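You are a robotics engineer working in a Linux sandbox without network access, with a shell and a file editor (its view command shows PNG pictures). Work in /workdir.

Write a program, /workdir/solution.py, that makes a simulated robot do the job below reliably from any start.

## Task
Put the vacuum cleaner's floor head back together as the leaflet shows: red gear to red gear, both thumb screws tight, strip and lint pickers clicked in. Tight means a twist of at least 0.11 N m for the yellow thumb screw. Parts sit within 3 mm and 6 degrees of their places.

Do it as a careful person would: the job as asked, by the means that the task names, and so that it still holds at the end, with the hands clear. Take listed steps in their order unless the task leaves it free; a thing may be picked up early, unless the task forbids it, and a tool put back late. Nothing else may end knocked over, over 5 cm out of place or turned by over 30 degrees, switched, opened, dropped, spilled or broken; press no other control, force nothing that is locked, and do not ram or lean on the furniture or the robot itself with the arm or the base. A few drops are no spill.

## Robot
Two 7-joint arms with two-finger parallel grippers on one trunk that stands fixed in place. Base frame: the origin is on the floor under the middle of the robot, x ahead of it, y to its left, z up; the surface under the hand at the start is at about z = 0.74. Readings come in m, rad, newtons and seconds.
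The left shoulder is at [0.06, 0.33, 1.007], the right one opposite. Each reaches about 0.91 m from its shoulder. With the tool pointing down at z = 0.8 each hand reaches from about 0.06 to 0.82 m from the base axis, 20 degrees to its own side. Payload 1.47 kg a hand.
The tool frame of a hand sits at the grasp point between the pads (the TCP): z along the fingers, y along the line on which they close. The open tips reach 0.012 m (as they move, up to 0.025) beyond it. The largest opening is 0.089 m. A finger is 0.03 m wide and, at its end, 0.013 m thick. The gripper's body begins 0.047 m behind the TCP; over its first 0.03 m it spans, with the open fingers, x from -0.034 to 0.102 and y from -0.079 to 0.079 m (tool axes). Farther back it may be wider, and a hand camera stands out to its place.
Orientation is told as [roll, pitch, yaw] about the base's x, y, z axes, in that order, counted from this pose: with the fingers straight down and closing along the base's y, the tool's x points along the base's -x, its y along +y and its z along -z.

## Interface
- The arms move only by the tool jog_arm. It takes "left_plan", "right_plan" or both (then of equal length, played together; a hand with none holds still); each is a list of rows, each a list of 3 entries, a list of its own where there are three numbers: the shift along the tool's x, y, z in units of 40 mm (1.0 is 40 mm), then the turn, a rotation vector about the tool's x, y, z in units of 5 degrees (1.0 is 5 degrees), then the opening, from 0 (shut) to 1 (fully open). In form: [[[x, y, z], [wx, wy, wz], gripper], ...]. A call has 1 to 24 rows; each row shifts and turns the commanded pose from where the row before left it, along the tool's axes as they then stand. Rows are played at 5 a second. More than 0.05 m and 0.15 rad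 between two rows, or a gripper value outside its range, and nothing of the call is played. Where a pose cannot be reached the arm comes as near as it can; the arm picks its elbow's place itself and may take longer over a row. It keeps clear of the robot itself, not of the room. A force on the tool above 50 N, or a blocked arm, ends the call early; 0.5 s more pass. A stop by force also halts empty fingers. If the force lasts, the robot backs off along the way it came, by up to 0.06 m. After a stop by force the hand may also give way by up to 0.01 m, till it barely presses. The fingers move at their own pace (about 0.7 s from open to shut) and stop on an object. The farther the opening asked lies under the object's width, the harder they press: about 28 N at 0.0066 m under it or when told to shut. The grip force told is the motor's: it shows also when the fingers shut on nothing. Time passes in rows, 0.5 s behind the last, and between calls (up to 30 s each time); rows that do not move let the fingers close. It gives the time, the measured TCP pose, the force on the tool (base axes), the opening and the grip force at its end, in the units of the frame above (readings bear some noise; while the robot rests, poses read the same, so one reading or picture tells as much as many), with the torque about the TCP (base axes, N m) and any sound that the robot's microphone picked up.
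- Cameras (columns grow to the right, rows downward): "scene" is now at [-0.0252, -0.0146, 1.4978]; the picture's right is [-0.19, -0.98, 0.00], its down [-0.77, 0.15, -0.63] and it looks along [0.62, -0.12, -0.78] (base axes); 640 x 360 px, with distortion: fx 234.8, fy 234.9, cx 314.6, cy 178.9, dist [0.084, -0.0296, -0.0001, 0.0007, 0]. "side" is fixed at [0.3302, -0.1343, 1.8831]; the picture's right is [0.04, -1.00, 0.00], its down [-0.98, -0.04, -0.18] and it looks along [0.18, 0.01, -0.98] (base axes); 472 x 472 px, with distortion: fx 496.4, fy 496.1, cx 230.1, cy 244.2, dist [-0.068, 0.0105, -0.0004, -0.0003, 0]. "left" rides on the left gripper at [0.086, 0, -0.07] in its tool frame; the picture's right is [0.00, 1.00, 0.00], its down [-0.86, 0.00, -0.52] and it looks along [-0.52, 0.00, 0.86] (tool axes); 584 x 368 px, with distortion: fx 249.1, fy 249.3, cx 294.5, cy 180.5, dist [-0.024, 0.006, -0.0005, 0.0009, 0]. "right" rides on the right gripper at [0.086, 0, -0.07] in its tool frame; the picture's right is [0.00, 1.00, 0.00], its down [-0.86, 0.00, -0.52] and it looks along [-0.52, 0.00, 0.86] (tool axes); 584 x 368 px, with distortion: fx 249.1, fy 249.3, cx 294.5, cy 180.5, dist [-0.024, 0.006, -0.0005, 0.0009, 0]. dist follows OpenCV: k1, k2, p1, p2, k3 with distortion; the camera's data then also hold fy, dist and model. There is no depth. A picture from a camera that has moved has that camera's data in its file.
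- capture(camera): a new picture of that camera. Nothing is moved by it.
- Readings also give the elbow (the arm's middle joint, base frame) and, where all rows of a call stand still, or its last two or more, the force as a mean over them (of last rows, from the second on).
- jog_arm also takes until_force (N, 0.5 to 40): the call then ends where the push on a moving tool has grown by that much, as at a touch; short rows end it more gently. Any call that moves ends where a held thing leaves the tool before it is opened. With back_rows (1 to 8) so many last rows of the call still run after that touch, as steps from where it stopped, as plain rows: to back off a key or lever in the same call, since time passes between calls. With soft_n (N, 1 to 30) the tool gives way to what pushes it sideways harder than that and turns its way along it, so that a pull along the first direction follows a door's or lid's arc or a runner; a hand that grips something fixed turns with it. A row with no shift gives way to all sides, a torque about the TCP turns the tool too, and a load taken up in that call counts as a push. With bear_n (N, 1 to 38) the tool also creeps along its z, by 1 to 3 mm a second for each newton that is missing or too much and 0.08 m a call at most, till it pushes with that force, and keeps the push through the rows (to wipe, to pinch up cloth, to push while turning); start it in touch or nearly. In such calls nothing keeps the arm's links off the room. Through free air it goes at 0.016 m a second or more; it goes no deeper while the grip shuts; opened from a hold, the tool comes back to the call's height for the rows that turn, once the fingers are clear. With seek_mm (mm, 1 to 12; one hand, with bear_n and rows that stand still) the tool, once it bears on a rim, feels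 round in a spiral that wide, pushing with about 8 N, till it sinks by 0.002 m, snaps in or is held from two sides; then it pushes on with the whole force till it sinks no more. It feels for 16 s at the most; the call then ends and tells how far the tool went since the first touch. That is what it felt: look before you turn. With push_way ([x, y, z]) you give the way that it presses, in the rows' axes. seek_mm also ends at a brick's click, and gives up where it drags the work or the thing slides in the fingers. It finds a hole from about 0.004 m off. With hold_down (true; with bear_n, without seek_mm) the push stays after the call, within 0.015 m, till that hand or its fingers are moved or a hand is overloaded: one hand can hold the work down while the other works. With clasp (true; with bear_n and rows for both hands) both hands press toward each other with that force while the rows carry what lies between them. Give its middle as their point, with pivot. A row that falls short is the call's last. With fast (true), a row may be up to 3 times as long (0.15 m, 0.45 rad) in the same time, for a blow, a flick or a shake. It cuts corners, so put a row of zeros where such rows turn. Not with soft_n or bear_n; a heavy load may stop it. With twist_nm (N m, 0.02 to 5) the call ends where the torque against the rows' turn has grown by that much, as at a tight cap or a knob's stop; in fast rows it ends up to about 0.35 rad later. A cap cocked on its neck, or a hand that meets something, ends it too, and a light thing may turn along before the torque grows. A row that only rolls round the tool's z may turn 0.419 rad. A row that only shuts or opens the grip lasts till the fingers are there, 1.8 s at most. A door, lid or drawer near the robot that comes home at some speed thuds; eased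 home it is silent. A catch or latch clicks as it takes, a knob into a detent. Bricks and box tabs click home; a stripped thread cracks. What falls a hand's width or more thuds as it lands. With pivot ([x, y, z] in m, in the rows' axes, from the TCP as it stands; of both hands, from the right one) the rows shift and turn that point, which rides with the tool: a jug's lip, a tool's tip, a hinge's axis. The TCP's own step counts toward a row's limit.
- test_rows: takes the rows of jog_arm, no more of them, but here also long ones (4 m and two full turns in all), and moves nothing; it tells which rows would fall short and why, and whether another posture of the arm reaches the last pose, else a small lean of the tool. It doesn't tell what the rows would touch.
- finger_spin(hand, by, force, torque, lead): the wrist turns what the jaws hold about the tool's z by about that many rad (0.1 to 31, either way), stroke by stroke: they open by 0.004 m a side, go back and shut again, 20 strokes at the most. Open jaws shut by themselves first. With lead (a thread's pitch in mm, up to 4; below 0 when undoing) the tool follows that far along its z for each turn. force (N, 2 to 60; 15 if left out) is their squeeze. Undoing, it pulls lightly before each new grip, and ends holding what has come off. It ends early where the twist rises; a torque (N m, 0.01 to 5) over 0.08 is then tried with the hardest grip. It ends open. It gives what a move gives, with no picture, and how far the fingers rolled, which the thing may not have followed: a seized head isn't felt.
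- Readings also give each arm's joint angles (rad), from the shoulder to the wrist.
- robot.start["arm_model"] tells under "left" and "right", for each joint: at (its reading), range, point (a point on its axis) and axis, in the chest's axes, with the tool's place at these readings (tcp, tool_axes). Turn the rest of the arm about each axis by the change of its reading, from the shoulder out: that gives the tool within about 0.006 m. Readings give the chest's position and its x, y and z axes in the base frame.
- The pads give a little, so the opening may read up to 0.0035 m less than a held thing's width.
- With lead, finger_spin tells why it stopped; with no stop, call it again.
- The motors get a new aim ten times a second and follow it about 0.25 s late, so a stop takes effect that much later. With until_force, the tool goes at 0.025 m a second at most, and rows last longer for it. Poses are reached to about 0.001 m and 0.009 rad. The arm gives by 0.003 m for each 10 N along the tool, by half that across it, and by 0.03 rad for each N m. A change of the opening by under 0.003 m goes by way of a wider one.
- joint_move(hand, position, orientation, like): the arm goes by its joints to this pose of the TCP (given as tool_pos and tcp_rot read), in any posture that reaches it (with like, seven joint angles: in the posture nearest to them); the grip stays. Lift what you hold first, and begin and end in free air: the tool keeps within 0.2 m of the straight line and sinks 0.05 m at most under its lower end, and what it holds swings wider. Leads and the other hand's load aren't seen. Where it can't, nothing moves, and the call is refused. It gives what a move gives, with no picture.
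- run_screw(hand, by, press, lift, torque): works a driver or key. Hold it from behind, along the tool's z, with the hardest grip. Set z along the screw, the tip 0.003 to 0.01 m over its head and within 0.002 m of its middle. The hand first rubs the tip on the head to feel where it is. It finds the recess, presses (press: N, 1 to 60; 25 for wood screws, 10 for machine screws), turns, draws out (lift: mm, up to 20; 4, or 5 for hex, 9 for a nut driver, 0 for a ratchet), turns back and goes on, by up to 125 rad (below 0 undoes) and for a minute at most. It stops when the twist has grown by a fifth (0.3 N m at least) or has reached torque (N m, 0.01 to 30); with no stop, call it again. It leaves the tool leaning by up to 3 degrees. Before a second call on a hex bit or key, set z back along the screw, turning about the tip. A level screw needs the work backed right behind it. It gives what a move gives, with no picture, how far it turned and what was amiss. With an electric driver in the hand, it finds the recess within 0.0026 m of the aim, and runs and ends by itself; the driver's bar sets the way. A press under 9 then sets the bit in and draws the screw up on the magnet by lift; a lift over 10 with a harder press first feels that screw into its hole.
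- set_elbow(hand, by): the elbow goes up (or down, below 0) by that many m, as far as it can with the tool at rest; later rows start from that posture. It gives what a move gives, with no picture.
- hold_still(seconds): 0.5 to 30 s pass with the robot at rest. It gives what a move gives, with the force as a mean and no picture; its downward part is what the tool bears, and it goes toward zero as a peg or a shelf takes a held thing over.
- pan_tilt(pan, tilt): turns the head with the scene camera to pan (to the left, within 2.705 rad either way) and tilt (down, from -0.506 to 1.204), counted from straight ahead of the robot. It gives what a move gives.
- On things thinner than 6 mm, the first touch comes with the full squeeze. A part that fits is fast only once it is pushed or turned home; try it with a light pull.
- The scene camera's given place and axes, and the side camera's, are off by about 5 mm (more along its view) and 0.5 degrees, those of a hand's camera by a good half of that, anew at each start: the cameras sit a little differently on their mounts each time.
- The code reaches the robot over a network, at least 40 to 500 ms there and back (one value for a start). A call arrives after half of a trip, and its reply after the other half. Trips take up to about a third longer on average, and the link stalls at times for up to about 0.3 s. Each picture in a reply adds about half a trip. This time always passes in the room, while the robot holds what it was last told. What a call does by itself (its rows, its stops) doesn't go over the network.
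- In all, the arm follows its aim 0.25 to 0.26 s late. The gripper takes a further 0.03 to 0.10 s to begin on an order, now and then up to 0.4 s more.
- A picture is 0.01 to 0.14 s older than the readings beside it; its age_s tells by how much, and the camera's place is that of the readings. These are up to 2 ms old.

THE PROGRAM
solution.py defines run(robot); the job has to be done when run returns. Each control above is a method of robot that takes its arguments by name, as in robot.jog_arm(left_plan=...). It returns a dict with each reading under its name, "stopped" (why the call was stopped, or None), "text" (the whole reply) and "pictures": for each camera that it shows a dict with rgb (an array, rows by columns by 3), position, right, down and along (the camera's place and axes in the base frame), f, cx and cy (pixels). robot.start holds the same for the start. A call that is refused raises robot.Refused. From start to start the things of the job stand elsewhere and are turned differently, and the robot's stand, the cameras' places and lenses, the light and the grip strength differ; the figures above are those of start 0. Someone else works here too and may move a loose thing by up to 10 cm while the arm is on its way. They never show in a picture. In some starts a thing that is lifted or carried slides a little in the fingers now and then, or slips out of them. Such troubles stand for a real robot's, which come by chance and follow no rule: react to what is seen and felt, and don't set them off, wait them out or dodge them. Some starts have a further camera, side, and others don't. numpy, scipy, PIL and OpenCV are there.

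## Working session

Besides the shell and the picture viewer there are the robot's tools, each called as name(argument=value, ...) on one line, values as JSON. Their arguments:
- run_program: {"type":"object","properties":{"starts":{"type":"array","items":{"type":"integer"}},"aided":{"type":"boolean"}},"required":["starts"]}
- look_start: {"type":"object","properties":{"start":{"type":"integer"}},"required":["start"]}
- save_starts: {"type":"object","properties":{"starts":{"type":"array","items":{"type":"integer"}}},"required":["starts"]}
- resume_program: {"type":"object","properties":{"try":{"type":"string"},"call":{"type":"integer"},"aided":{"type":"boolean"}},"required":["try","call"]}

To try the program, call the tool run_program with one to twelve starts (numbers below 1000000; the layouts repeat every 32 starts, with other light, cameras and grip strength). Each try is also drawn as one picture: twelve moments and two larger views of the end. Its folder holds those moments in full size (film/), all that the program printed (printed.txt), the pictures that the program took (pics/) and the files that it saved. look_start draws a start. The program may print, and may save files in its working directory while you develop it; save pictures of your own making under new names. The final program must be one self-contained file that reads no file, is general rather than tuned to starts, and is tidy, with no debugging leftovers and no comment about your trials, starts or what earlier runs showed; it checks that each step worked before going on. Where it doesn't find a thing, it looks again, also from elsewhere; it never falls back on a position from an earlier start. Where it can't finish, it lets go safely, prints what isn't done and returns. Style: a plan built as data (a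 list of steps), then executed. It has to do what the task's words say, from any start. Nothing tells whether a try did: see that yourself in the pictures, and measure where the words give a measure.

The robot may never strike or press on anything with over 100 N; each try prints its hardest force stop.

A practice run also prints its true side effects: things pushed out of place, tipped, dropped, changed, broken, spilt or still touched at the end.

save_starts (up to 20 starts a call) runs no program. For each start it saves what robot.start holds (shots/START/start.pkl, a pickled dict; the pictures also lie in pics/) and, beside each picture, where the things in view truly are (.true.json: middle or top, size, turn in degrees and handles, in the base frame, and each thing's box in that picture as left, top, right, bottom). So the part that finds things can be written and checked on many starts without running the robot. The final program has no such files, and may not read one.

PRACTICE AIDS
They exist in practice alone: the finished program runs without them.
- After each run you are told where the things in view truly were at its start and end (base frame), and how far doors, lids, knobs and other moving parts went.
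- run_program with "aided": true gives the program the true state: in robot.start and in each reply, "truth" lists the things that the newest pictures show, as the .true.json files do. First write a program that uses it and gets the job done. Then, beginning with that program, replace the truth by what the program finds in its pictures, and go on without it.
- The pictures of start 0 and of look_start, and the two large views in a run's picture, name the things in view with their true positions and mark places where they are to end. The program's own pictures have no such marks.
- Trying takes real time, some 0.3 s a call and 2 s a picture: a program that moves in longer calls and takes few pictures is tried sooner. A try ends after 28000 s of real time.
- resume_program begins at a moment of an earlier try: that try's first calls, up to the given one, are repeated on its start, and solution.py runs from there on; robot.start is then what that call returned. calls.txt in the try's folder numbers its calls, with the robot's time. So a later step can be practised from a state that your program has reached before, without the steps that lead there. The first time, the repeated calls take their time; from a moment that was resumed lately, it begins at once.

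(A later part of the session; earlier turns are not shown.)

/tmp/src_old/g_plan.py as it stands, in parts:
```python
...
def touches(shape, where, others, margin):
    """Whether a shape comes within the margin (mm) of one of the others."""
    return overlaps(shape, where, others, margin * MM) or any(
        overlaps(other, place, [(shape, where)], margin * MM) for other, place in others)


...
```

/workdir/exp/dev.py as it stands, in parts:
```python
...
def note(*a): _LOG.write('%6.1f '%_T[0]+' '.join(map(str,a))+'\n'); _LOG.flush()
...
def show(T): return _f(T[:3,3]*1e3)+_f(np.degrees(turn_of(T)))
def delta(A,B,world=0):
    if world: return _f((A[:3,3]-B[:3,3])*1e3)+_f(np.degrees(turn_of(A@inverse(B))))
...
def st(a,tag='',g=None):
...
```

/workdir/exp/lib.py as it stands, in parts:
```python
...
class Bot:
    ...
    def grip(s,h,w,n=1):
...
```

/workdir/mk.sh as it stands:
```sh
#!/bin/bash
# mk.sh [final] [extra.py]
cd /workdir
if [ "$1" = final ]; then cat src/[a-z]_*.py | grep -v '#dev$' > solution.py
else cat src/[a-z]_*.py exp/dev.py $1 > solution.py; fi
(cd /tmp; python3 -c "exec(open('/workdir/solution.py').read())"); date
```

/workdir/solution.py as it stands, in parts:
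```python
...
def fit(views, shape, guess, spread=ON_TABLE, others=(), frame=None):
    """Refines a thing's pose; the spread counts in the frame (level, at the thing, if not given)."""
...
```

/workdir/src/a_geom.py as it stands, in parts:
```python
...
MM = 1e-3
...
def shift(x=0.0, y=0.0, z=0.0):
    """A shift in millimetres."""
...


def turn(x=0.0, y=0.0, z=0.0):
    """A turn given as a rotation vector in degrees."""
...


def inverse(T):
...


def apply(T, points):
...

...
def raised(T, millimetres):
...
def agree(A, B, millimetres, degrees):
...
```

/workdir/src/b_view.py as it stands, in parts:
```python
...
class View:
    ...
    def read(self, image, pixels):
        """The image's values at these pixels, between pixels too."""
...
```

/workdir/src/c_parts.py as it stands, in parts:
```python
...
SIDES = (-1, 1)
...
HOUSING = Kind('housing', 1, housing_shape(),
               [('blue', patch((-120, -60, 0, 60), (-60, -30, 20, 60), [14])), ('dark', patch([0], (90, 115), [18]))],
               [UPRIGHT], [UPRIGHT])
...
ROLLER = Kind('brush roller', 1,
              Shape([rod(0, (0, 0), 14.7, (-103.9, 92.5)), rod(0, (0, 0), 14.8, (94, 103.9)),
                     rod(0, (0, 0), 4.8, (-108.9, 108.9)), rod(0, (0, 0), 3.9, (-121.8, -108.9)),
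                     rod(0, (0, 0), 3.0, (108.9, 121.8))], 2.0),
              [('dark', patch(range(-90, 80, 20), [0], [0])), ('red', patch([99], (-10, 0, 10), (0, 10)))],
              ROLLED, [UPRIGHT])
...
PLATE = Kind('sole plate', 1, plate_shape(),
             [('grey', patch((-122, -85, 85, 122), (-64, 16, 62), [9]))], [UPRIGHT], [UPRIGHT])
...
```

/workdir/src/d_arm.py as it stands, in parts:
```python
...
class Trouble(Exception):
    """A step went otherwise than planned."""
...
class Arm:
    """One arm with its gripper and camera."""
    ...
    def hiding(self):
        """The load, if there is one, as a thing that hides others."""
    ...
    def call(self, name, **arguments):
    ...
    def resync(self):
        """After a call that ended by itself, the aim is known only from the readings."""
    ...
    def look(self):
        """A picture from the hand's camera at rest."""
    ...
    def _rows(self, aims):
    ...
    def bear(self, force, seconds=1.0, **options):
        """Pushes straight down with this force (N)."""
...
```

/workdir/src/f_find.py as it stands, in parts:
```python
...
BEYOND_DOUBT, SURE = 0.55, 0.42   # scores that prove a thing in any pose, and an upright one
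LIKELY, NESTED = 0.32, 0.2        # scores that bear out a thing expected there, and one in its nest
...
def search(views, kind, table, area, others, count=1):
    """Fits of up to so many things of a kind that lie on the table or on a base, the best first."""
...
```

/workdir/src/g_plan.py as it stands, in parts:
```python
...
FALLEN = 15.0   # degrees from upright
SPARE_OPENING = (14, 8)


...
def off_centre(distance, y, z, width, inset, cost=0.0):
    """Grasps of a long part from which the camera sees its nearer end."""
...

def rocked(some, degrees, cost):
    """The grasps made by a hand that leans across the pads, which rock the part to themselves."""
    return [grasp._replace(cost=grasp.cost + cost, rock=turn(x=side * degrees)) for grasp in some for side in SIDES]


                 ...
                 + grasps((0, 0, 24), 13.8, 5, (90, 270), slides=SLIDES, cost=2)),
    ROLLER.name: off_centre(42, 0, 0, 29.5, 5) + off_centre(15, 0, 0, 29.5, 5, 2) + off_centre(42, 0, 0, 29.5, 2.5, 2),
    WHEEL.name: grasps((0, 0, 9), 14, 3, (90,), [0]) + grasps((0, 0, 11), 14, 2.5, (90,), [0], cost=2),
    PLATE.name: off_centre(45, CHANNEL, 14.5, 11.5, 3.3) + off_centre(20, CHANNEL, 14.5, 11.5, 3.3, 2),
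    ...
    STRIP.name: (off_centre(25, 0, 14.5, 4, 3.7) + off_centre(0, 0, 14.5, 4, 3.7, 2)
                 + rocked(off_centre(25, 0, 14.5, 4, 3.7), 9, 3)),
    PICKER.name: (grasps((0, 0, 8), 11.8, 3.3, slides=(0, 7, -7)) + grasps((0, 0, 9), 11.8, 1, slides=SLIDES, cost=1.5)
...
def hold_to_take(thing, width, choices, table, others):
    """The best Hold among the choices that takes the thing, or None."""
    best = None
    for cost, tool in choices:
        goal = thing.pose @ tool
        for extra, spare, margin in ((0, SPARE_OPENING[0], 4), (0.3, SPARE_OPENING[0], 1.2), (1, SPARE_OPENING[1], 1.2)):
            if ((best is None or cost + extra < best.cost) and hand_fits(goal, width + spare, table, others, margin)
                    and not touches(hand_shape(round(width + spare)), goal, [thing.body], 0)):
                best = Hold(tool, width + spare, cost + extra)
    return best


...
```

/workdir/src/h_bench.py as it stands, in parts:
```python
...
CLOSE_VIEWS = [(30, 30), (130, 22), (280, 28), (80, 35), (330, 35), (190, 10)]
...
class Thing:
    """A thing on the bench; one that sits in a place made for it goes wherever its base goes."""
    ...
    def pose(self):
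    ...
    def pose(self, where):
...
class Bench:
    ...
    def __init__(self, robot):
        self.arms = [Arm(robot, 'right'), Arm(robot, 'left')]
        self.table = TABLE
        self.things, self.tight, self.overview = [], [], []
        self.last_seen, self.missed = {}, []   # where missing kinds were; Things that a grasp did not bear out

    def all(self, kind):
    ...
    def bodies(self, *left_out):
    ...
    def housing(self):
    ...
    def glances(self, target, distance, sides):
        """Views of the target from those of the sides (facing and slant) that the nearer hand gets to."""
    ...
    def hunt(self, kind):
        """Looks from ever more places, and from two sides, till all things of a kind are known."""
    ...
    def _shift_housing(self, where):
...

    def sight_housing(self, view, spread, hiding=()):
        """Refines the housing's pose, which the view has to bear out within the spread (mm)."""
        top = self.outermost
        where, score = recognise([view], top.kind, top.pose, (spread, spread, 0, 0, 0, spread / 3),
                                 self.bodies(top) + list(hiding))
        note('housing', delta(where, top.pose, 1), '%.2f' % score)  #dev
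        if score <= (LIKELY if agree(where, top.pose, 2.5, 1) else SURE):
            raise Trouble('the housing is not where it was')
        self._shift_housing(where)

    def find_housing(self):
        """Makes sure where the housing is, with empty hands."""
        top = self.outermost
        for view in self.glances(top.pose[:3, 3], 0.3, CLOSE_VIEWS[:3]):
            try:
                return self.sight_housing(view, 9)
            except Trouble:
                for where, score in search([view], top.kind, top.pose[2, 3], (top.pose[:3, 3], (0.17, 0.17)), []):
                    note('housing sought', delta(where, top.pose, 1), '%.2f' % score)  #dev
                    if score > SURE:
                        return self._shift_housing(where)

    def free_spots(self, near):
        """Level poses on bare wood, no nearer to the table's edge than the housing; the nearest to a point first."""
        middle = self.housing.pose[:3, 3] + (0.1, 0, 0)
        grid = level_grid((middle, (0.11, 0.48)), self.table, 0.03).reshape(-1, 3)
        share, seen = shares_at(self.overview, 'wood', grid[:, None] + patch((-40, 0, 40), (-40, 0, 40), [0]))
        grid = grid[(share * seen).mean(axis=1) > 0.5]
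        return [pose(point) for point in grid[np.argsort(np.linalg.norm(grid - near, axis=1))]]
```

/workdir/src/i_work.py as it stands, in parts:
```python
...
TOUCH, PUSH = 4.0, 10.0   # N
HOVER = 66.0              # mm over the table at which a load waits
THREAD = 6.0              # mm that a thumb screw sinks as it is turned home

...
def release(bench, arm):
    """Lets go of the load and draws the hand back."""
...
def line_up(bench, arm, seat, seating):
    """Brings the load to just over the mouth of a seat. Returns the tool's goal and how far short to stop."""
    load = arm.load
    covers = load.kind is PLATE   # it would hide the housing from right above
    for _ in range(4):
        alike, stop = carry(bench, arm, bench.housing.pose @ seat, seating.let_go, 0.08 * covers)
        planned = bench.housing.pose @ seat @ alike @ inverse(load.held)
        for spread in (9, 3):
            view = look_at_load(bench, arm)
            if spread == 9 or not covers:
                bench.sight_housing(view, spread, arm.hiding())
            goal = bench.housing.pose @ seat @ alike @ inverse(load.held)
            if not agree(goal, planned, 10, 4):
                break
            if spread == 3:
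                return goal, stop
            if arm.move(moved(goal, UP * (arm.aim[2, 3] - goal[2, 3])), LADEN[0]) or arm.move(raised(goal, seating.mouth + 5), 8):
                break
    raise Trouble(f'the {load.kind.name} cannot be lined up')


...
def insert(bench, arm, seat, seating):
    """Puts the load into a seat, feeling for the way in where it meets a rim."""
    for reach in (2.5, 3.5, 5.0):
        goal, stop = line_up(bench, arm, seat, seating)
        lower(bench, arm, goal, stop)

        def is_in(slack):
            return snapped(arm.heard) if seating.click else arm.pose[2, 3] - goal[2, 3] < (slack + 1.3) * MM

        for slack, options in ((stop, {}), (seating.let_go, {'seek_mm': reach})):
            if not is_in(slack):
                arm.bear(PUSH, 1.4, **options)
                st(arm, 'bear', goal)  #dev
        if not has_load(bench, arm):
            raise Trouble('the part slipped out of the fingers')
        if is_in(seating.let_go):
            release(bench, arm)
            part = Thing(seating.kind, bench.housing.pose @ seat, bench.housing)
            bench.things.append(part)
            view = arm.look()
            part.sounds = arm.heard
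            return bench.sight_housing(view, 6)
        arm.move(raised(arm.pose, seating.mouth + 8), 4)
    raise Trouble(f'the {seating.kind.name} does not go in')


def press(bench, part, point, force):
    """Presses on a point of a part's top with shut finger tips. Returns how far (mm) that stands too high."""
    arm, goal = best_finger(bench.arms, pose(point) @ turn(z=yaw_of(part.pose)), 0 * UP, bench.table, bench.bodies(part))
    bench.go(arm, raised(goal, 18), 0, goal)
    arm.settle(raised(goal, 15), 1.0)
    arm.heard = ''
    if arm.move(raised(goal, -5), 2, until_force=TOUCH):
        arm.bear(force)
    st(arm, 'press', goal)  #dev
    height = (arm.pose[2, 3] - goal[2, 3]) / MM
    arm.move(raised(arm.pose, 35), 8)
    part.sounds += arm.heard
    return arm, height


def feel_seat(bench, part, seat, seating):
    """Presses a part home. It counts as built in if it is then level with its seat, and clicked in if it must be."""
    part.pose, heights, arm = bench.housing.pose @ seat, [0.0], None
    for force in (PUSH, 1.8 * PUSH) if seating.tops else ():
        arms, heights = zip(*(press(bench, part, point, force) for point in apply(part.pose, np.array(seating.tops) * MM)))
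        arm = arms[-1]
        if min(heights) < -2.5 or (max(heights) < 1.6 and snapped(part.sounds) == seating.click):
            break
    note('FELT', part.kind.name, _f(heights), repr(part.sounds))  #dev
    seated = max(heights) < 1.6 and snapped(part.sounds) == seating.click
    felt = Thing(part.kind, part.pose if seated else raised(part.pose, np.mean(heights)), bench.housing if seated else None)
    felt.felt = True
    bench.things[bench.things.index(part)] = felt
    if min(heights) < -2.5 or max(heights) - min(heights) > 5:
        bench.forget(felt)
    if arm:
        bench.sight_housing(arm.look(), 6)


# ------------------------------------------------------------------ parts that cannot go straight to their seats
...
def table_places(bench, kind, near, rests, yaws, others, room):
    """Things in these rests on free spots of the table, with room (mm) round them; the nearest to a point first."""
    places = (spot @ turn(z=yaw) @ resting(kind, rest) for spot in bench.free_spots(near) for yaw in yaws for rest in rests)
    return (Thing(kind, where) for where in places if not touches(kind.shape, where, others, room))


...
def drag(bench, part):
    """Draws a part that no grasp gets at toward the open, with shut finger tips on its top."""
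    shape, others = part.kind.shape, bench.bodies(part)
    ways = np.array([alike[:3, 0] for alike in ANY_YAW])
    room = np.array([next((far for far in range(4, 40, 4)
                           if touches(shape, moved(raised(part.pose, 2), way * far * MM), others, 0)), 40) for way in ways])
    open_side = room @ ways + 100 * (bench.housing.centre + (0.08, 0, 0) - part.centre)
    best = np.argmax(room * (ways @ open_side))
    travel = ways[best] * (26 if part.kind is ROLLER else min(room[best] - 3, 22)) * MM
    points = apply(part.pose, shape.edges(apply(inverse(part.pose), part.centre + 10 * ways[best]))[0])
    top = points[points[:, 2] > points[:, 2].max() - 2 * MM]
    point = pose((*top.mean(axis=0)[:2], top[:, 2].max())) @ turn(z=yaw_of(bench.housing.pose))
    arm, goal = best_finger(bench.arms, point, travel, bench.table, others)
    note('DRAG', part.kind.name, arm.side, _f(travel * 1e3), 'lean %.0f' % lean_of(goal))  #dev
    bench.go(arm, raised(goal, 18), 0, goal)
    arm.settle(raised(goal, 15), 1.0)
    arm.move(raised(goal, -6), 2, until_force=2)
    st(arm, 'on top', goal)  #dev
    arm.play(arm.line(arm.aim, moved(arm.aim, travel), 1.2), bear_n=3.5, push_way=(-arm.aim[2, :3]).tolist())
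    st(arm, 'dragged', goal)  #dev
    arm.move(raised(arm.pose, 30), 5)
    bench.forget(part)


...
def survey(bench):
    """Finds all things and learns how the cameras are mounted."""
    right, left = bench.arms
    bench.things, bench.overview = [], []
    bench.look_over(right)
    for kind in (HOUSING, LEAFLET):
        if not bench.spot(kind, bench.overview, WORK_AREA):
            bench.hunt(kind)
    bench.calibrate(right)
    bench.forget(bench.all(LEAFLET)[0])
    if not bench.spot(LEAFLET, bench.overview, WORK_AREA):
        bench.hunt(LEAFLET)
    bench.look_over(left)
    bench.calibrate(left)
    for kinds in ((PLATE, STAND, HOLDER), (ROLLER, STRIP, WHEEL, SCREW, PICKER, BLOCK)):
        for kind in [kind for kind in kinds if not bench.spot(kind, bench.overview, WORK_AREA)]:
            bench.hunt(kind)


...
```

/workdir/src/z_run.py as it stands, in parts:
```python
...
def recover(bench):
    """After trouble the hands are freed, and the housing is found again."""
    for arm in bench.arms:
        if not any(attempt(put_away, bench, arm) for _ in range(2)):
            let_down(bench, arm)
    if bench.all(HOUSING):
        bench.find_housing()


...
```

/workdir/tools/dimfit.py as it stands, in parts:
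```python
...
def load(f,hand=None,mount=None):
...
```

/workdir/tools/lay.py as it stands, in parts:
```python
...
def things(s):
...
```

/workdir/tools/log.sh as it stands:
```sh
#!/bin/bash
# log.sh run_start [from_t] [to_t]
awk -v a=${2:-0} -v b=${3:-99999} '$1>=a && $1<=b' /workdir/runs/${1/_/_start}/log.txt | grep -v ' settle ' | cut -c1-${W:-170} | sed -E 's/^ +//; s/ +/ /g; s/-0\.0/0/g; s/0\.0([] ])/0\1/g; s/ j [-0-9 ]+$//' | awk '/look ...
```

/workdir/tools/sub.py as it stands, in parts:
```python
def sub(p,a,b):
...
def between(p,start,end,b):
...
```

```bash
cd /workdir && cat tools/sub.py && cat > /tmp/e.py <<'E'
exec(open('/workdir/tools/sub.py').read())
H='/workdir/src/h_bench.py'; W='/workdir/src/i_work.py'; G='/workdir/src/g_plan.py'
between(H,'    def sight_housing(','    def free_spots(','''    def sight_housing(self, view, spread, hiding=()):
        """Whether the view bears the housing out within the spread (mm); if so, its pose is corrected."""
        top = self.outermost
        where, score = fit([view], top.kind.shape, top.pose, (spread, spread, 0, 0, 0, spread / 3),
                           self.bodies(top) + list(hiding))
        note('housing', delta(where, top.pose, 1), '%.2f' % score)  #dev
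        if score <= (LIKELY if agree(where, top.pose, 2.5, 1) else SURE):
            return False
        self._shift_housing(where)
        return True

    def find_housing(self):
        """Makes sure where the housing is, with empty hands."""
        top = self.outermost
        for view in self.glances(top.pose[:3, 3], 0.3, CLOSE_VIEWS[:3]):
            if self.sight_housing(view, 9):
                return
            for where, score in search([view], top.kind, top.pose[2, 3], (top.pose[:3, 3], (0.17, 0.17)), []):
                note('housing sought', delta(where, top.pose, 1), '%.2f' % score)  #dev
                if score > SURE:
                    return self._shift_housing(where)

    def check_housing(self, arm):
        """Looks where the housing is after an empty hand has touched it."""
        if not self.sight_housing(arm.look(), 6):
            self.find_housing()

    def on_table(self, shape, where):
        """Whether a shape keeps behind the housing's front and between the outermost things of the survey."""
        x, y, _ = apply(where, shape.points[::10]).T
        return x.min() > self.housing.pose[0, 3] - 0.07 and self.span[0] < y.min() and y.max() < self.span[1]

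''')
sub(H,"""        self.last_seen, self.missed = {}, []   # where missing kinds were; Things that a grasp did not bear out
""","""        self.span = (-np.inf, np.inf)   # how far the table surely reaches to the right and to the left
        self.last_seen = {}             # where things of a missing kind were
        self.missed = []                # Things that a grasp did not bear out
        self.dragged = []               # where parts were drawn from, and which way
""")
sub(W,"""            if spread == 9 or not covers:
                bench.sight_housing(view, spread, arm.hiding())
""","""            if (spread == 9 or not covers) and not bench.sight_housing(view, spread, arm.hiding()) and wary:
                raise Trouble('the housing is not where it was')
""")
sub(W,"""    covers = load.kind is PLATE   # it would hide the housing from right above
""","""    covers = load.kind is PLATE   # it would hide the housing from right above
    wary = not bench.vouched
""")
sub(W,"""        for slack, options in ((stop, {}), (seating.let_go, {'seek_mm': reach})):
            if not is_in(slack):
""","""        for options in ({}, {'seek_mm': reach}):
            if not is_in(stop):
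""")
sub(W,"for reach in (2.5, 3.5, 5.0):","for reach, leeway in ((2.5, 1.0), (3.5, 1.0), (5.0, seating.let_go)):")
sub(W,"""        if is_in(seating.let_go):
            release(bench, arm)
            part = Thing(seating.kind, bench.housing.pose @ seat, bench.housing)
            bench.things.append(part)
            view = arm.look()
            part.sounds = arm.heard
            return bench.sight_housing(view, 6)
""","""        if is_in(max(stop, leeway)):
            release(bench, arm)
            bench.things.append(Thing(seating.kind, bench.housing.pose @ seat, bench.housing))
            bench.things[-1].sounds, bench.vouched = arm.heard, False
            return bench.check_housing(arm)
""")
sub(W,'''def press(bench, part, point, force):
    """Presses on a point of a part's top with shut finger tips. Returns how far (mm) that stands too high."""''','''def press(bench, part, point, force):
    """Presses on a point of a part's top with shut finger tips, and rubs round if that stands too high.

    Returns the arm and how high (mm) the point stands then.
    """''')
sub(W,"""        arm.bear(force)
    st(arm, 'press', goal)  #dev
""","""        arm.bear(force)
        if force > PUSH and arm.pose[2, 3] - goal[2, 3] > PROUD * MM:
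            arm.bear(force, 1.4, seek_mm=4)
    st(arm, 'press', goal)  #dev
""")
sub(W,"(max(heights) < 1.6 and snapped","(max(heights) < PROUD and snapped")
sub(W,"seated = max(heights) < 1.6 and","seated = max(heights) < PROUD and")
sub(W,"THREAD = 6.0 ","PROUD = 1.6               # mm that a part may seem to stand over its seat\nTHREAD = 6.0 ")
sub(W,"""        bench.sight_housing(arm.look(), 6)

""","""        bench.check_housing(arm)

""")
sub(W,"""    return (Thing(kind, where) for where in places if not touches(kind.shape, where, others, room))""",
"""    return (Thing(kind, where) for where in places
            if bench.on_table(kind.shape, where) and not touches(kind.shape, where, others, room))""")
sub(W,"""    best = np.argmax(room * (ways @ open_side))
""","""    merit = room * (1.2 + ways @ open_side / np.linalg.norm(open_side))
    for centre, way in bench.dragged:
        merit[ways @ way > 0.6] *= 0.3 if np.linalg.norm(centre - part.centre) < 6 * MM else 1.0
    best = merit.argmax()
    bench.dragged.append((part.centre, ways[best]))
""")
sub(W,"""            bench.hunt(kind)


def next_move""","""            bench.hunt(kind)
    sideways = np.concatenate([apply(where, shape.points)[:, 1] for shape, where in bench.bodies()])
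    bench.span = sideways.min() - 0.03, sideways.max() + 0.03


def next_move""")
sub(G,'''def rocked(some, degrees, cost):
    """The grasps made by a hand that leans across the pads, which rock the part to themselves."""
    return [grasp._replace(cost=grasp.cost + cost, rock=turn(x=side * degrees)) for grasp in some for side in SIDES]
''','''def rocked(some, change, cost):
    """The grasps made by a hand that is off to either side by this change; its pads bring the part to themselves."""
    return [grasp._replace(cost=grasp.cost + cost, rock=rock) for grasp in some for rock in (change, inverse(change))]
''')
sub(G,"rocked(off_centre(25, 0, 14.5, 4, 3.7), 9, 3)","rocked(off_centre(25, 0, 14.5, 4, 3.7), turn(x=9), 3)")
sub(G,"""    ROLLER.name: off_centre(42, 0, 0, 29.5, 5) + off_centre(15, 0, 0, 29.5, 5, 2) + off_centre(42, 0, 0, 29.5, 2.5, 2),
""","""    ROLLER.name: (off_centre(42, 0, 0, 29.5, 5) + off_centre(15, 0, 0, 29.5, 5, 2) + off_centre(42, 0, 0, 29.5, 2.5, 2)
                  + rocked(off_centre(42, 0, 0, 29.5, 4), shift(y=1.8), 3)),
""")
sub(G,"SPARE_OPENING = (14, 8)\n","ROOM = ((0, 14, 4), (0.3, 14, 1.2), (1, 8, 1.2), (2.5, 6, 0.6))   # cost, spare opening, margin round the hand\n")
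sub(G,"((0, SPARE_OPENING[0], 4), (0.3, SPARE_OPENING[0], 1.2), (1, SPARE_OPENING[1], 1.2))","ROOM")
E
python3 /tmp/e.py; grep -n "sight_housing\|vouched" src/*.py
```

```text
def sub(p,a,b):
    p='/workdir/'+p; s=open(p).read(); assert s.count(a)==1,(p,s.count(a),a); open(p,'w').write(s.replace(a,b))
def between(p,start,end,b):
    p='/workdir/'+p; s=open(p).read(); assert s.count(start)==1,(p,s.count(start),start); i=s.index(start); j=s.index(end,i+1) if end else len(s); open(p,'w').write(s[:i]+b+s[j:])
src/h_bench.py:344:    def sight_housing(self, view, spread, hiding=()):
src/h_bench.py:359:                return self.sight_housing(view, 9)
src/i_work.py:149:                bench.sight_housing(view, spread, arm.hiding())
src/i_work.py:186:            return bench.sight_housing(view, 6)
src/i_work.py:222:        bench.sight_housing(arm.look(), 6)
src/i_work.py:439:    bench.sight_housing(view, 6)Traceback (most recent call last):
  File "/tmp/e.py", line 3, in <module>
    between(H,'    def sight_housing(','    def free_spots(','''    def sight_housing(self, view, spread, hiding=()):
    ~~~~~~~^^^^^^^^^^^^^^^^^^^^^^^^^^^^^^^^^^^^^^^^^^^^^^^^^^^^^^^^^^^^^^^^^^^^^^^^^^^^^^^^^^^^^^^^^^^^^^^^^^^^^^^^^^
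            """Whether the view bears the housing out within the spread (mm); if so, its pose is corrected."""
            ^^^^^^^^^^^^^^^^^^^^^^^^^^^^^^^^^^^^^^^^^^^^^^^^^^^^^^^^^^^^^^^^^^^^^^^^^^^^^^^^^^^^^^^^^^^^^^^^^^
    ...<29 lines>...
    
    
    ''')
    ^^^^
  File "<string>", line 4, in between
FileNotFoundError: [Errno 2] No such file or directory: '/workdir//workdir/src/h_bench.py'
```

```bash
cd /workdir && sed -i "s#'/workdir/src/#'src/#g" /tmp/e.py && cat >> /tmp/e.py <<'E'
sub(H,"""        \"\"\"Makes sure where the housing is, with empty hands.\"\"\"""","""        \"\"\"Whether an empty hand's camera finds the housing again, where it was or nearby.\"\"\"""")
sub(H,"""            if self.sight_housing(view, 9):
                return
""","""            if self.sight_housing(view, 9):
                return True
""")
sub(H,"""                    return self._shift_housing(where)
""","""                    self._shift_housing(where)
                    return True
        return False
""")
sub(H,"""        self.last_seen = {} ""","""        self.vouched = False            # whether the housing was found again since the last part went in
        self.last_seen = {} """)
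sub(W,"""    wary = not bench.vouched
""","")
sub(W,"""            if (spread == 9 or not covers) and not bench.sight_housing(view, spread, arm.hiding()) and wary:
""","""            hidden = covers and spread == 3
            if not (hidden or bench.sight_housing(view, spread, arm.hiding()) or bench.vouched):
""")
sub(W,"""    bench.sight_housing(view, 6)
    where""","""    bench.sight_housing(view, 4)
    where""")
sub('src/z_run.py',"""    if bench.all(HOUSING):
        bench.find_housing()
""","""    bench.vouched = bool(bench.all(HOUSING)) and bench.find_housing()
""")
E
python3 /tmp/e.py; grep -n "sight_housing\|vouched" src/*.py
cat > exp/e11.py <<'E'

# practice only: opens the fingers on the way now and then, to exercise the recovery
_RNG=[None]; _DROPS={}; DROP_P=0.75
_play=Arm.play
def _drop_play(self,aims,**o):
    if _RNG[0] is None: _RNG[0]=np.random.default_rng(int(self.robot.start['left_tool_pos'][0]*1e5))
    rng=_RNG[0]; L=self.load
    if L and len(aims)>10 and not o and _DROPS.get(L.kind.name,0)<L.kind.count and not getattr(L,'rolled',0):
        L.rolled=1; _DROPS[L.kind.name]=_DROPS.get(L.kind.name,0)+1
        if rng.random()<DROP_P:
            k=int(rng.integers(max(2,len(aims)//3),len(aims)-2))
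            r=_play(self,aims[:k])
            if r: return r
            rows=self._rows(aims[k:k+3])
            for row in rows[1:]: row[2]=(L.width+7)/89
            self.call('jog_arm',**{self.side+'_plan':rows}); self.resync()
            note('LETGO',L.kind.name,show(self.pose@L.held))
            self.asked=L.width+7
            _play(self,[raised(self.aim,15)]); self.grip(0)
            return 'let go in practice'
    return _play(self,aims,**o)
Arm.play=_drop_play
_th=turn_home
def turn_home(b,s,t): pass
E
./mk.sh exp/e11.py; python3 tools/lint.py | grep -v "unused local\|long"
```

```text
src/h_bench.py:90:        self.vouched = False            # whether the housing was found again since the last part went in
src/h_bench.py:348:    def sight_housing(self, view, spread, hiding=()):
src/h_bench.py:363:            if self.sight_housing(view, 9):
src/h_bench.py:374:        if not self.sight_housing(arm.look(), 6):
src/i_work.py:150:            if not (hidden or bench.sight_housing(view, spread, arm.hiding()) or bench.vouched):
src/i_work.py:185:            bench.things[-1].sounds, bench.vouched = arm.heard, False
src/i_work.py:451:    bench.sight_housing(view, 4)
src/z_run.py:33:    bench.vouched = bool(bench.all(HOUSING)) and bench.find_housing()
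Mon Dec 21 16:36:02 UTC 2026
unused globals ['_th', 'check_truth', 'run', 'sys']
unused methods []
```

run_program(starts=[1,6,7,16], aided=true)

```text
start 1: the program ran to its end; ended at 5455 s after 2779 calls; force stops 0; side effects: none; picture: runs/021_start1/film.png
truly, at the start (base frame, m): vacuum head housing middle [0.359, -0.16, 0.757], turned -89.0 degrees; brush roller middle [0.557, -0.169, 0.77], turned -88.0 degrees; sole plate middle [0.39, -0.488, 0.749], turned 29.0 degrees; white bearing block middle [0.652, 0.181, 0.755], turned 143.0 degrees; grey wheel middle [0.452, 0.185, 0.768], turned -92.0 degrees; white bearing block middle [0.453, 0.266, 0.755], turned -36.0 degrees; grey wheel middle [0.449, 0.115, 0.768], turned -92.0 degrees; rubber strip middle [0.505, -0.172, 0.754], turned -88.0 degrees; yellow thumb screw middle [0.536, 0.128, 0.752], turned 58.0 degrees; red lint picker middle [0.318, 0.138, 0.747], turned -54.0 degrees; yellow thumb screw middle [0.374, 0.084, 0.757], turned -154.0 degrees; red lint picker middle [0.226, -0.025, 0.747], turned 79.0 degrees; wheel holder middle [0.427, 0.151, 0.755], turned -92.0 degrees; roller stand middle [0.535, -0.17, 0.756], turned -88.0 degrees; leaflet middle [0.729, -0.137, 0.873], turned -88.0 degrees
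truly, at the end (base frame, m): vacuum head housing middle [0.36, -0.162, 0.757], turned -88.0 degrees; brush roller middle [0.296, -0.166, 0.768], turned -88.0 degrees; sole plate middle [0.391, -0.489, 0.749], turned 29.0 degrees; white bearing block middle [0.291, -0.048, 0.759], turned 92.0 degrees; grey wheel middle [0.321, -0.5, 0.77], turned 20.0 degrees; white bearing block middle [0.3, -0.282, 0.759], turned -88.0 degrees; grey wheel middle [0.467, -0.071, 0.753], turned 137.0 degrees; rubber strip middle [0.505, -0.172, 0.754], turned -88.0 degrees; yellow thumb screw middle [0.536, 0.128, 0.752], turned 58.0 degrees; red lint picker middle [0.318, 0.138, 0.747], turned -54.0 degrees; yellow thumb screw middle [0.374, 0.084, 0.757], turned -154.0 degrees; red lint picker middle [0.226, -0.025, 0.747], turned 79.0 degrees
262   the left hand was held up on its way: let go in practice
424   the left hand was held up on its way: let go in practice
462   the right hand finds no way
820   the right hand was held up on its way: let go in practice
979   the right hand was held up on its way: let go in practice
1077   the right hand was held up on its way: let go in practice
1198   the wheel is not where it was
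1596   the left arm cannot unwind: it found no way there; nothing moved
1600   the left arm cannot unwind: it found no way there; nothing moved
1604   the left arm cannot unwind: it found no way there; nothing moved
1604   the left arm cannot unwind: it found no way there; nothing moved
1716   the left hand finds no way
1822   the right arm cannot unwind: it found no way there; nothing moved
1826   the right arm cannot unwind: it found no way there; nothing moved
1830   the right arm cannot unwind: it found no way there; nothing moved
1830   the right arm cannot unwind: it found no way there; nothing moved
3257   the left arm cannot unwind: it found no way there; nothing moved
3262   the left arm cannot unwind: it found no way there; nothing moved
3266   the left arm cannot unwind: it found no way there; nothing moved
3266   the left arm cannot unwind: it found no way there; nothing moved
3379   the left hand finds no way
3484   the right arm cannot unwind: it found no way there; nothing moved
3488   the right arm cannot unwind: it found no way there; nothing moved
3493   the right arm cannot unwind: it found no way there; nothing moved
3493   the right arm cannot unwind: it found no way there; nothing moved
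5439   no wheel is to be found
5439 Not done: wheels into their forks; sole plate onto the housing; thumb screws in and tight; strip clicked into its channel; lint pickers clicked into their pockets

start 6: the program ran to its end; ended at 3487 s after 1984 calls; force stops 0; side effects: vh wheel0 on the floor; picture: runs/021_start6/film.png
truly, at the start (base frame, m): vacuum head housing middle [0.49, -0.209, 0.757], turned 95.0 degrees; brush roller middle [0.696, -0.215, 0.77], turned -87.0 degrees; sole plate middle [0.476, -0.534, 0.749], turned -105.0 degrees; white bearing block middle [0.695, 0.083, 0.755], turned -53.0 degrees; grey wheel middle [0.629, 0.105, 0.768], turned -90.0 degrees; white bearing block middle [0.682, 0.172, 0.755], turned -113.0 degrees; grey wheel middle [0.629, 0.035, 0.768], turned -90.0 degrees; rubber strip middle [0.644, -0.217, 0.754], turned -87.0 degrees; yellow thumb screw middle [0.56, 0.033, 0.759], turned 126.0 degrees; red lint picker middle [0.47, 0.035, 0.747], turned -40.0 degrees; yellow thumb screw middle [0.482, 0.084, 0.752], turned -85.0 degrees; red lint picker middle [0.712, 0.015, 0.747], turned -44.0 degrees; wheel holder middle [0.605, 0.07, 0.755], turned -90.0 degrees; roller stand middle [0.674, -0.216, 0.756], turned -87.0 degrees
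truly, at the end (base frame, m): vacuum head housing middle [0.492, -0.209, 0.757], turned 95.0 degrees; brush roller middle [0.556, -0.202, 0.768], turned 95.0 degrees; sole plate middle [0.476, -0.534, 0.749], turned -105.0 degrees; white bearing block middle [0.567, -0.32, 0.759], turned -85.0 degrees; grey wheel middle [0.707, 0.645, 0.013], turned 41.0 degrees; white bearing block middle [0.546, -0.086, 0.759], turned -85.0 degrees; grey wheel middle [0.494, -0.23, 0.757], turned -44.0 degrees; rubber strip middle [0.644, -0.217, 0.754], turned -87.0 degrees; yellow thumb screw middle [0.559, 0.034, 0.759], turned 126.0 degrees; red lint picker middle [0.47, 0.035, 0.747], turned -40.0 degrees; yellow thumb screw middle [0.482, 0.084, 0.752], turned -85.0 degrees; red lint picker middle [0.712, 0.015, 0.747], turned -44.0 degrees
187   the left hand was held up on its way: let go in practice
386   the right hand was held up on its way: let go in practice
521   the left hand was held up on its way: let go in practice
638   the right hand was held up on its way: let go in practice
752   the left arm cannot unwind: it found no way there; nothing moved
752   the left arm cannot unwind: it found no way there; nothing moved
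752   the left arm cannot unwind: it found no way there; nothing moved
752   the left arm cannot unwind: it found no way there; nothing moved
2096   the wheel is not where it was
2930   the wheel is not where it was
3041   the wheel is not where it was
3150   the wheel is not where it was
3257   the wheel is not where it was
3368   the wheel is not where it was
3472   the wheel is not where it was
3483 Not done: wheels into their forks; sole plate onto the housing; thumb screws in and tight; strip clicked into its channel; lint pickers clicked into their pockets

start 7: the program ran to its end; ended at 655 s after 345 calls; force stops 0; side effects: none; picture: runs/021_start7/film.png
truly, at the start (base frame, m): vacuum head housing middle [0.459, -0.116, 0.757], turned -91.0 degrees; brush roller middle [0.731, -0.09, 0.755], turned 91.0 degrees; sole plate middle [0.524, -0.445, 0.749], turned 163.0 degrees; white bearing block middle [0.344, 0.252, 0.755], turned 27.0 degrees; grey wheel middle [0.609, 0.17, 0.768], turned -98.0 degrees; white bearing block middle [0.492, 0.16, 0.755], turned 25.0 degrees; grey wheel middle [0.598, 0.101, 0.768], turned -98.0 degrees; rubber strip middle [0.615, -0.156, 0.754], turned -85.0 degrees; yellow thumb screw middle [0.457, 0.091, 0.752], turned 48.0 degrees; red lint picker middle [0.409, 0.124, 0.747], turned -177.0 degrees; yellow thumb screw middle [0.426, 0.317, 0.752], turned 163.0 degrees; red lint picker middle [0.32, -0.019, 0.747], turned 94.0 degrees; wheel holder middle [0.58, 0.139, 0.755], turned -98.0 degrees; roller stand middle [0.645, -0.154, 0.756], turned -85.0 degrees
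truly, at the end (base frame, m): vacuum head housing middle [0.459, -0.117, 0.757], turned -91.0 degrees; brush roller middle [0.731, -0.09, 0.755], turned 91.0 degrees; sole plate middle [0.524, -0.445, 0.749], turned 163.0 degrees; white bearing block middle [0.397, 0.002, 0.759], turned 88.0 degrees; grey wheel middle [0.609, 0.17, 0.768], turned -98.0 degrees; white bearing block middle [0.479, 0.044, 0.747], turned 84.0 degrees; grey wheel middle [0.598, 0.101, 0.768], turned -98.0 degrees; rubber strip middle [0.615, -0.156, 0.754], turned -85.0 degrees; yellow thumb screw middle [0.457, 0.091, 0.752], turned 48.0 degrees; red lint picker middle [0.409, 0.124, 0.747], turned -177.0 degrees; yellow thumb screw middle [0.426, 0.317, 0.752], turned 163.0 degrees; red lint picker middle [0.32, -0.019, 0.747], turned 94.0 degrees
204   the left hand was held up on its way: let go in practice
337   the right hand was held up on its way: let go in practice
497   no finger gets at the part
522   no finger gets at the part
539   no finger gets at the part
556   no finger gets at the part
573   no finger gets at the part
592   no finger gets at the part
611   no finger gets at the part
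631   no finger gets at the part
651 Not done: bearing blocks into their sockets; roller into the blocks, red gear to red gear; wheels into their forks; sole plate onto the housing; thumb screws in and tight; strip clicked into its channel; lint pickers clicked into their pockets

start 16: the program ran to its end; ended at 5887 s after 3530 calls; force stops 0; side effects: none; picture: runs/021_start16/film.png
truly, at the start (base frame, m): vacuum head housing middle [0.49, -0.122, 0.757], turned -79.0 degrees; brush roller middle [0.584, -0.312, 0.755], turned -177.0 degrees; sole plate middle [0.605, -0.528, 0.749], turned -12.0 degrees; white bearing block middle [0.637, 0.285, 0.755], turned -123.0 degrees; grey wheel middle [0.629, 0.155, 0.768], turned -90.0 degrees; white bearing block middle [0.505, 0.096, 0.755], turned -73.0 degrees; grey wheel middle [0.629, 0.085, 0.768], turned -90.0 degrees; rubber strip middle [0.658, -0.151, 0.754], turned -89.0 degrees; yellow thumb screw middle [0.464, 0.277, 0.752], turned -43.0 degrees; red lint picker middle [0.523, 0.17, 0.747], turned 60.0 degrees; yellow thumb screw middle [0.711, 0.048, 0.752], turned 127.0 degrees; red lint picker middle [0.444, 0.084, 0.747], turned -72.0 degrees; roller stand middle [0.688, -0.15, 0.756], turned -89.0 degrees; wheel holder middle [0.605, 0.12, 0.755], turned -90.0 degrees
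truly, at the end (base frame, m): vacuum head housing middle [0.593, 0.0, 0.78], turned -89.0 degrees; brush roller middle [0.526, -0.003, 0.778], turned -89.0 degrees; sole plate middle [0.605, -0.528, 0.749], turned -12.0 degrees; white bearing block middle [0.526, 0.115, 0.774], turned -89.0 degrees; grey wheel middle [0.582, 0.082, 0.789], turned -89.0 degrees; white bearing block middle [0.531, -0.119, 0.765], turned 91.0 degrees; grey wheel middle [0.359, -0.506, 0.753], turned 47.0 degrees; rubber strip middle [0.66, -0.153, 0.754], turned -89.0 degrees; yellow thumb screw middle [0.464, 0.277, 0.752], turned -43.0 degrees; red lint picker middle [0.523, 0.17, 0.747], turned 60.0 degrees; yellow thumb screw middle [0.711, 0.048, 0.752], turned 127.0 degrees; red lint picker middle [0.451, 0.175, 0.747], turned -77.0 degrees
160   the left hand was held up on its way: let go in practice
296   the right hand was held up on its way: let go in practice
494   the right hand was held up on its way: let go in practice
664   the left hand was held up on its way: let go in practice
794   the left hand was held up on its way: let go in practice
890   the fingers did not get the wheel
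994   the wheel holder is not where it was
1861   the wheel is not where it was
2537   the fingers did not get the wheel
2747   the fingers did not get the wheel
3742   the wheel is not where it was
5868   no wheel is to be found
5868 Not done: wheels into their forks; sole plate onto the housing; thumb screws in and tight; strip clicked into its channel; lint pickers clicked into their pockets
```

```bash
cd /workdir; cat > tools/l.sh <<'E'
#!/bin/bash
/workdir/tools/log.sh $1 $2 $3 | grep -vE "follow|memorise|hover| shut |[0-9] housing \[|test_rows" | sed -E 's/ F \[[^]]*\]//; s/bearing |thumb |lint |rubber |brush |sole //; s/\[.the (left|right) tool went since the first touch://' | cut -c1-${C:-130}
E
chmod +x tools/l.sh; tools/l.sh 021_1 230 1620
```

```text
#19l 241.9 confirm block [0.4 0.5 0][0 0 -1.1] 0.59
253.6 carry lean 0 stop 0.0
259.8 LETGO block [338.4 44.6 780.1][-0.1 -0.4 -73.5]
262.2 PRINT the left hand was held up on its way: let go in practice
262.2 DROPPED block [338.5 41.4 841.6][144.1 -107.8 0.4]
#22l #23l #24l #25l 305.2 inspect block [347.3 58.2 752.0][0 0 100]
305.2 doubt block [346.0 58.9 739.7][0 0 100.7] 0.53
#27r #28r 361.4 inspect block [194.0 -189.2 752.0][0 0 160]
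361.4 doubt block [346.0 58.9 739.7][0 0 100.7] 0.53
361.4 admit block [346.0 58.9 739.7][0 0 100.7] 0.53
361.4 TAKE block left cost 2.0 lean 0 w 24 [346.0 58.9 739.7][0 0 100.7]
#29l 403.8 confirm block [-0.1 0.4 0][0 0 -0.6] 0.50
417.5 carry lean 0 stop 0.0
421.6 LETGO block [297.5 -34.6 806.1][0.2 -0.3 -88.0]
423.9 PRINT the left hand was held up on its way: let go in practice
423.9 DROPPED block [297.1 -41.7 866.8][-129.5 125.0 -0.6]
#32r #33r #34r #35r 462.3 inspect block [311.8 -15.7 752.0][0 0 100]
462.3 admit block [307.1 -17.7 739.7][0 0 -87.2] 0.72
462.3 DRAG block right [-22.0 0 0] lean 0
462.3 PRINT the right hand finds no way
502.9 DRAG block right [-11.0 -19.1 0] lean 0
543.3 on top [0.6 0.4 -5.8][0 -0.1 0] w 0 
548.0 dragged [-10 -18.6 -33.2][0 -0.1 0] w 0 
#37r #38r #39r 575.0 inspect block [630.8 53.3 762.0][0 0 0]
575.0 doubt block [637.3 67.6 772.5][45.9 46.8 86.9] 0.21
#40l #41l #42l 619.5 inspect block [658.1 193.8 752.0][0 0 140]
619.5 admit block [651.6 180.9 739.7][0 0 143.7] 0.69
619.5 TAKE block left cost 0.5 lean 0 w 24 [651.6 180.9 739.7][0 0 143.7]
#43l 656.9 confirm block [0.3 -0.5 0][0 0 -0.8] 0.75
670.5 carry lean 0 stop 0.0
690.5 touch [-0.2 -0.2 9.5][-0.2 0.2 -0.1] w 24.1 STOP
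692.7 bear [1.0 -1.0 -1.1][0.1 -0.1 -0.1] w 24.1 
711.0 press [0.4 -1.1 -0.7][-0.1 0 0.1] w 0 
712.8 FELT block [-0.7] ''
714.0 TAKE block left cost 4.7 lean 0 w 24 [307.1 -17.7 739.7][0 0 -87.2]
#49l 724.5 confirm block [0.1 0.3 0][0 0 -3.4] 0.49
736.1 carry lean 0 stop 7.0
756.1 touch [0.4 -0.1 9.1][-0.2 -0.1 -0.1] w 23.9 STOP
758.3 bear [0.6 -0.3 1.8][0.1 -0.6 0.1] w 23.9 
778.6 press [0.3 -0.9 -0.8][-0.3 0 -0.1] w 0 
780.4 FELT block [-0.8] ''
781.7 ===== roller into the blocks, red gear to red gear
781.7 TAKE roller right cost 0.7 lean 0 w 30 [556.9 -170 770][0 0 -87.7]
#55r 795.8 confirm roller stand [-0.4 -0.3 0][0 0 0] 0.55
795.8 confirm roller [-0.2 1.1 0][0 0 -0.2] 0.55
811.5 carry lean 0 stop 0.0
817.6 LETGO roller [319.2 -163.8 812.1][0.2 -0.2 -88.2]
820.1 PRINT the right hand was held up on its way: let go in practice
820.1 DROPPED roller [318.7 -122.0 846.8][125.2 129.1 0.3]
#58r 830.6 confirm roller stand [-1.2 -0.6 0][0 0 -0.3] 0.74
#59r #60r #61r 851.3 inspect roller [356.5 -163.1 754.0][0 0 90]
851.3 admit roller [352.1 -165.0 770.3][-5.2 -5.5 -87.4] 0.65
851.3 TAKE roller left cost 6.4 lean 20 w 30 [352.1 -165.0 770.3][-5.2 -5.5 -87.4]
#62l 879.4 confirm roller [-0.9 0 0][0 0 0.4] 0.53
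892.1 carry lean 10 stop 0.0
908.3 touch [-0.8 0.4 -0.9][-0.1 -0.1 0] w 30 
925.1 press [1.0 -0.1 -1.2][-0.3 0 0] w 0 
938.1 press [0.4 -2.4 -1.2][-0.2 -0.1 0.1] w 0 
939.9 FELT roller [-1.2 -1.2] ''
941.1 ===== wheels into their forks
941.1 TAKE wheel right cost 0.7 lean 0 w 14 [449.3 115.4 768.0][0 0 -91.9]
#68r 958.3 confirm wheel holder [0.4 -0.4 0][0 0 -0.4] 0.66
958.3 confirm wheel [-0.2 0.2 0][0 0 -0.4] 0.50
971.0 carry lean 0 stop 0.0
976.8 LETGO wheel [407.1 1.6 798.3][21.9 21.6 -88.1]
979.0 PRINT the right hand was held up on its way: let go in practice
979.0 DROPPED wheel [407.5 -12.2 841.6][0.1 174.6 43.2]
#71r 998.5 confirm wheel holder [0.2 -0.8 0][0 0 -0.1] 0.72
#72r #73r #74r 1018.5 inspect wheel [418.9 -19.4 752.0][0 0 0]
1018.5 admit wheel [416.9 -21.1 753.2][-52.8 -78.3 -52.8] 0.85
1018.5 TAKE wheel right cost 0.6 lean 0 w 14 [454.5 183.9 768.0][0 0 -91.8]
#75r 1054.5 confirm wheel holder [-0.4 1.2 0][0 0 0] 0.67
1054.5 confirm wheel [-1.6 0 0][0 0 -1.1] 0.45
1067.5 carry lean 0 stop 0.0
1074.5 LETGO wheel [401.3 5.5 799.9][21.7 -22.0 88.2]
1076.7 PRINT the right hand was held up on its way: let go in practice
1076.7 DROPPED wheel [401.3 -9.5 841.0][-152.1 -0.3 -0.2]
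#78r 1092.4 confirm wheel holder [0.2 -0.8 0][0 0 0] 0.72
#79r #80r #81r 1125.6 inspect wheel [423.1 -31.9 768.0][0 0 140]
1125.6 doubt wheel [432.6 -38.4 753.2][-73.2 34.8 111.6] 0.31
#82r #83r #84r 1162.9 inspect wheel [390.7 -3.3 752.0][0 0 0]
1162.9 doubt wheel [394.3 1.8 753.2][76.3 64.5 -76.3] 0.45
1162.9 admit wheel [394.3 1.8 753.2][76.3 64.5 -76.3] 0.45
1162.9 TUMBLE 89 20
1162.9 TAKE wheel right cost 15.0 lean 20 w 40 [416.9 -21.1 753.2][-52.8 -78.3 -52.8]
#85r 1198.4 confirm wheel [-5.9 12.8 0][0 0 0] 0.00
1198.4 PRINT the wheel is not where it was
#87r 1214.3 confirm wheel holder [0.2 -0.3 0][0 0 0.1] 0.73
#88r #89r #90r 1235.8 inspect wheel [453.0 -54.4 752.0][0 0 140]
1235.8 doubt wheel [456.0 -59.4 749.5][-71.0 34.1 112.2] 0.22
#91r #92r #93r 1270.1 inspect wheel [389.2 -4.0 770][0 0 0]
1270.1 doubt wheel [456.0 -59.4 749.5][-71.0 34.1 112.2] 0.22
1270.1 doubt wheel [456.0 -59.4 749.5][-71.0 34.1 112.2] 0.22
#94l 1290.8 confirm wheel holder [-1.1 1.0 0][0 0 0.2] 0.65
#95l #96l #97l 1312.0 inspect wheel [377.1 14.4 768.0][0 0 100]
1312.0 doubt wheel [452.3 185.1 768.0][0 0 -91.6] nest 0.00
#98l #99l #100l 1346.0 inspect wheel [290.9 -42.0 782.0][0 0 100]
1346.0 doubt wheel [290.2 -58.8 751.1][3.2 -23.3 15.6] 0.17
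1346.0 doubt wheel [290.2 -58.8 751.1][3.2 -23.3 15.6] 0.17
#101r #102r #103r #104r 1387.5 inspect wheel [292.6 -65.2 790][0 0 160]
1387.5 doubt wheel [453.2 188.4 768.0][0 0 -92.4] nest 0.16
#105r #106r #107r 1422.1 inspect wheel [343.4 -260.1 777.0][0 0 0]
1422.1 doubt wheel [332.6 -260.3 790.8][29.2 0.9 -174.0] 0.22
#108r #109r #110r 1455.1 inspect wheel [467.1 -78.6 752.0][0 0 100]
1455.1 admit wheel [467.3 -71.4 753.2][-25.5 -63.4 -38.7] 0.75
1455.1 TAKE wheel right cost 15.4 lean 50 w 40 [394.3 1.8 753.2][76.3 64.5 -76.3]
#111r 1491.0 confirm wheel [0 0.4 0][0 0 0] 0.83
1500.8 carry lean 41 stop 0.0
1508.4 confirm wheel holder [0.4 -0.2 0][0 0 -0.2] 0.60
1516.4 touch [0.4 0.6 0.4][-0.1 0 -0.1] w 39.4 STOP
1519.8 TAKE wheel left cost 0.7 lean 0 w 14 [452.5 185.1 768.0][0 0 -92.6]
#114l 1572.0 confirm wheel holder [0.2 -0.3 0][0 0 0.3] 0.61
1572.0 confirm wheel [0.1 0 0][0 0 0.2] 0.52
1583.7 carry lean 0 stop 0.0
1595.7 PRINT the left arm cannot unwind: it found no way there; nothing moved
1595.7 carry lean 0 stop 0.0
1599.7 PRINT the left arm cannot unwind: it found no way there; nothing moved
1599.7 carry lean 0 stop 0.0
1603.7 PRINT the left arm cannot unwind: it found no way there; nothing moved
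1603.7 PRINT the left arm cannot unwind: it found no way there; nothing moved
```

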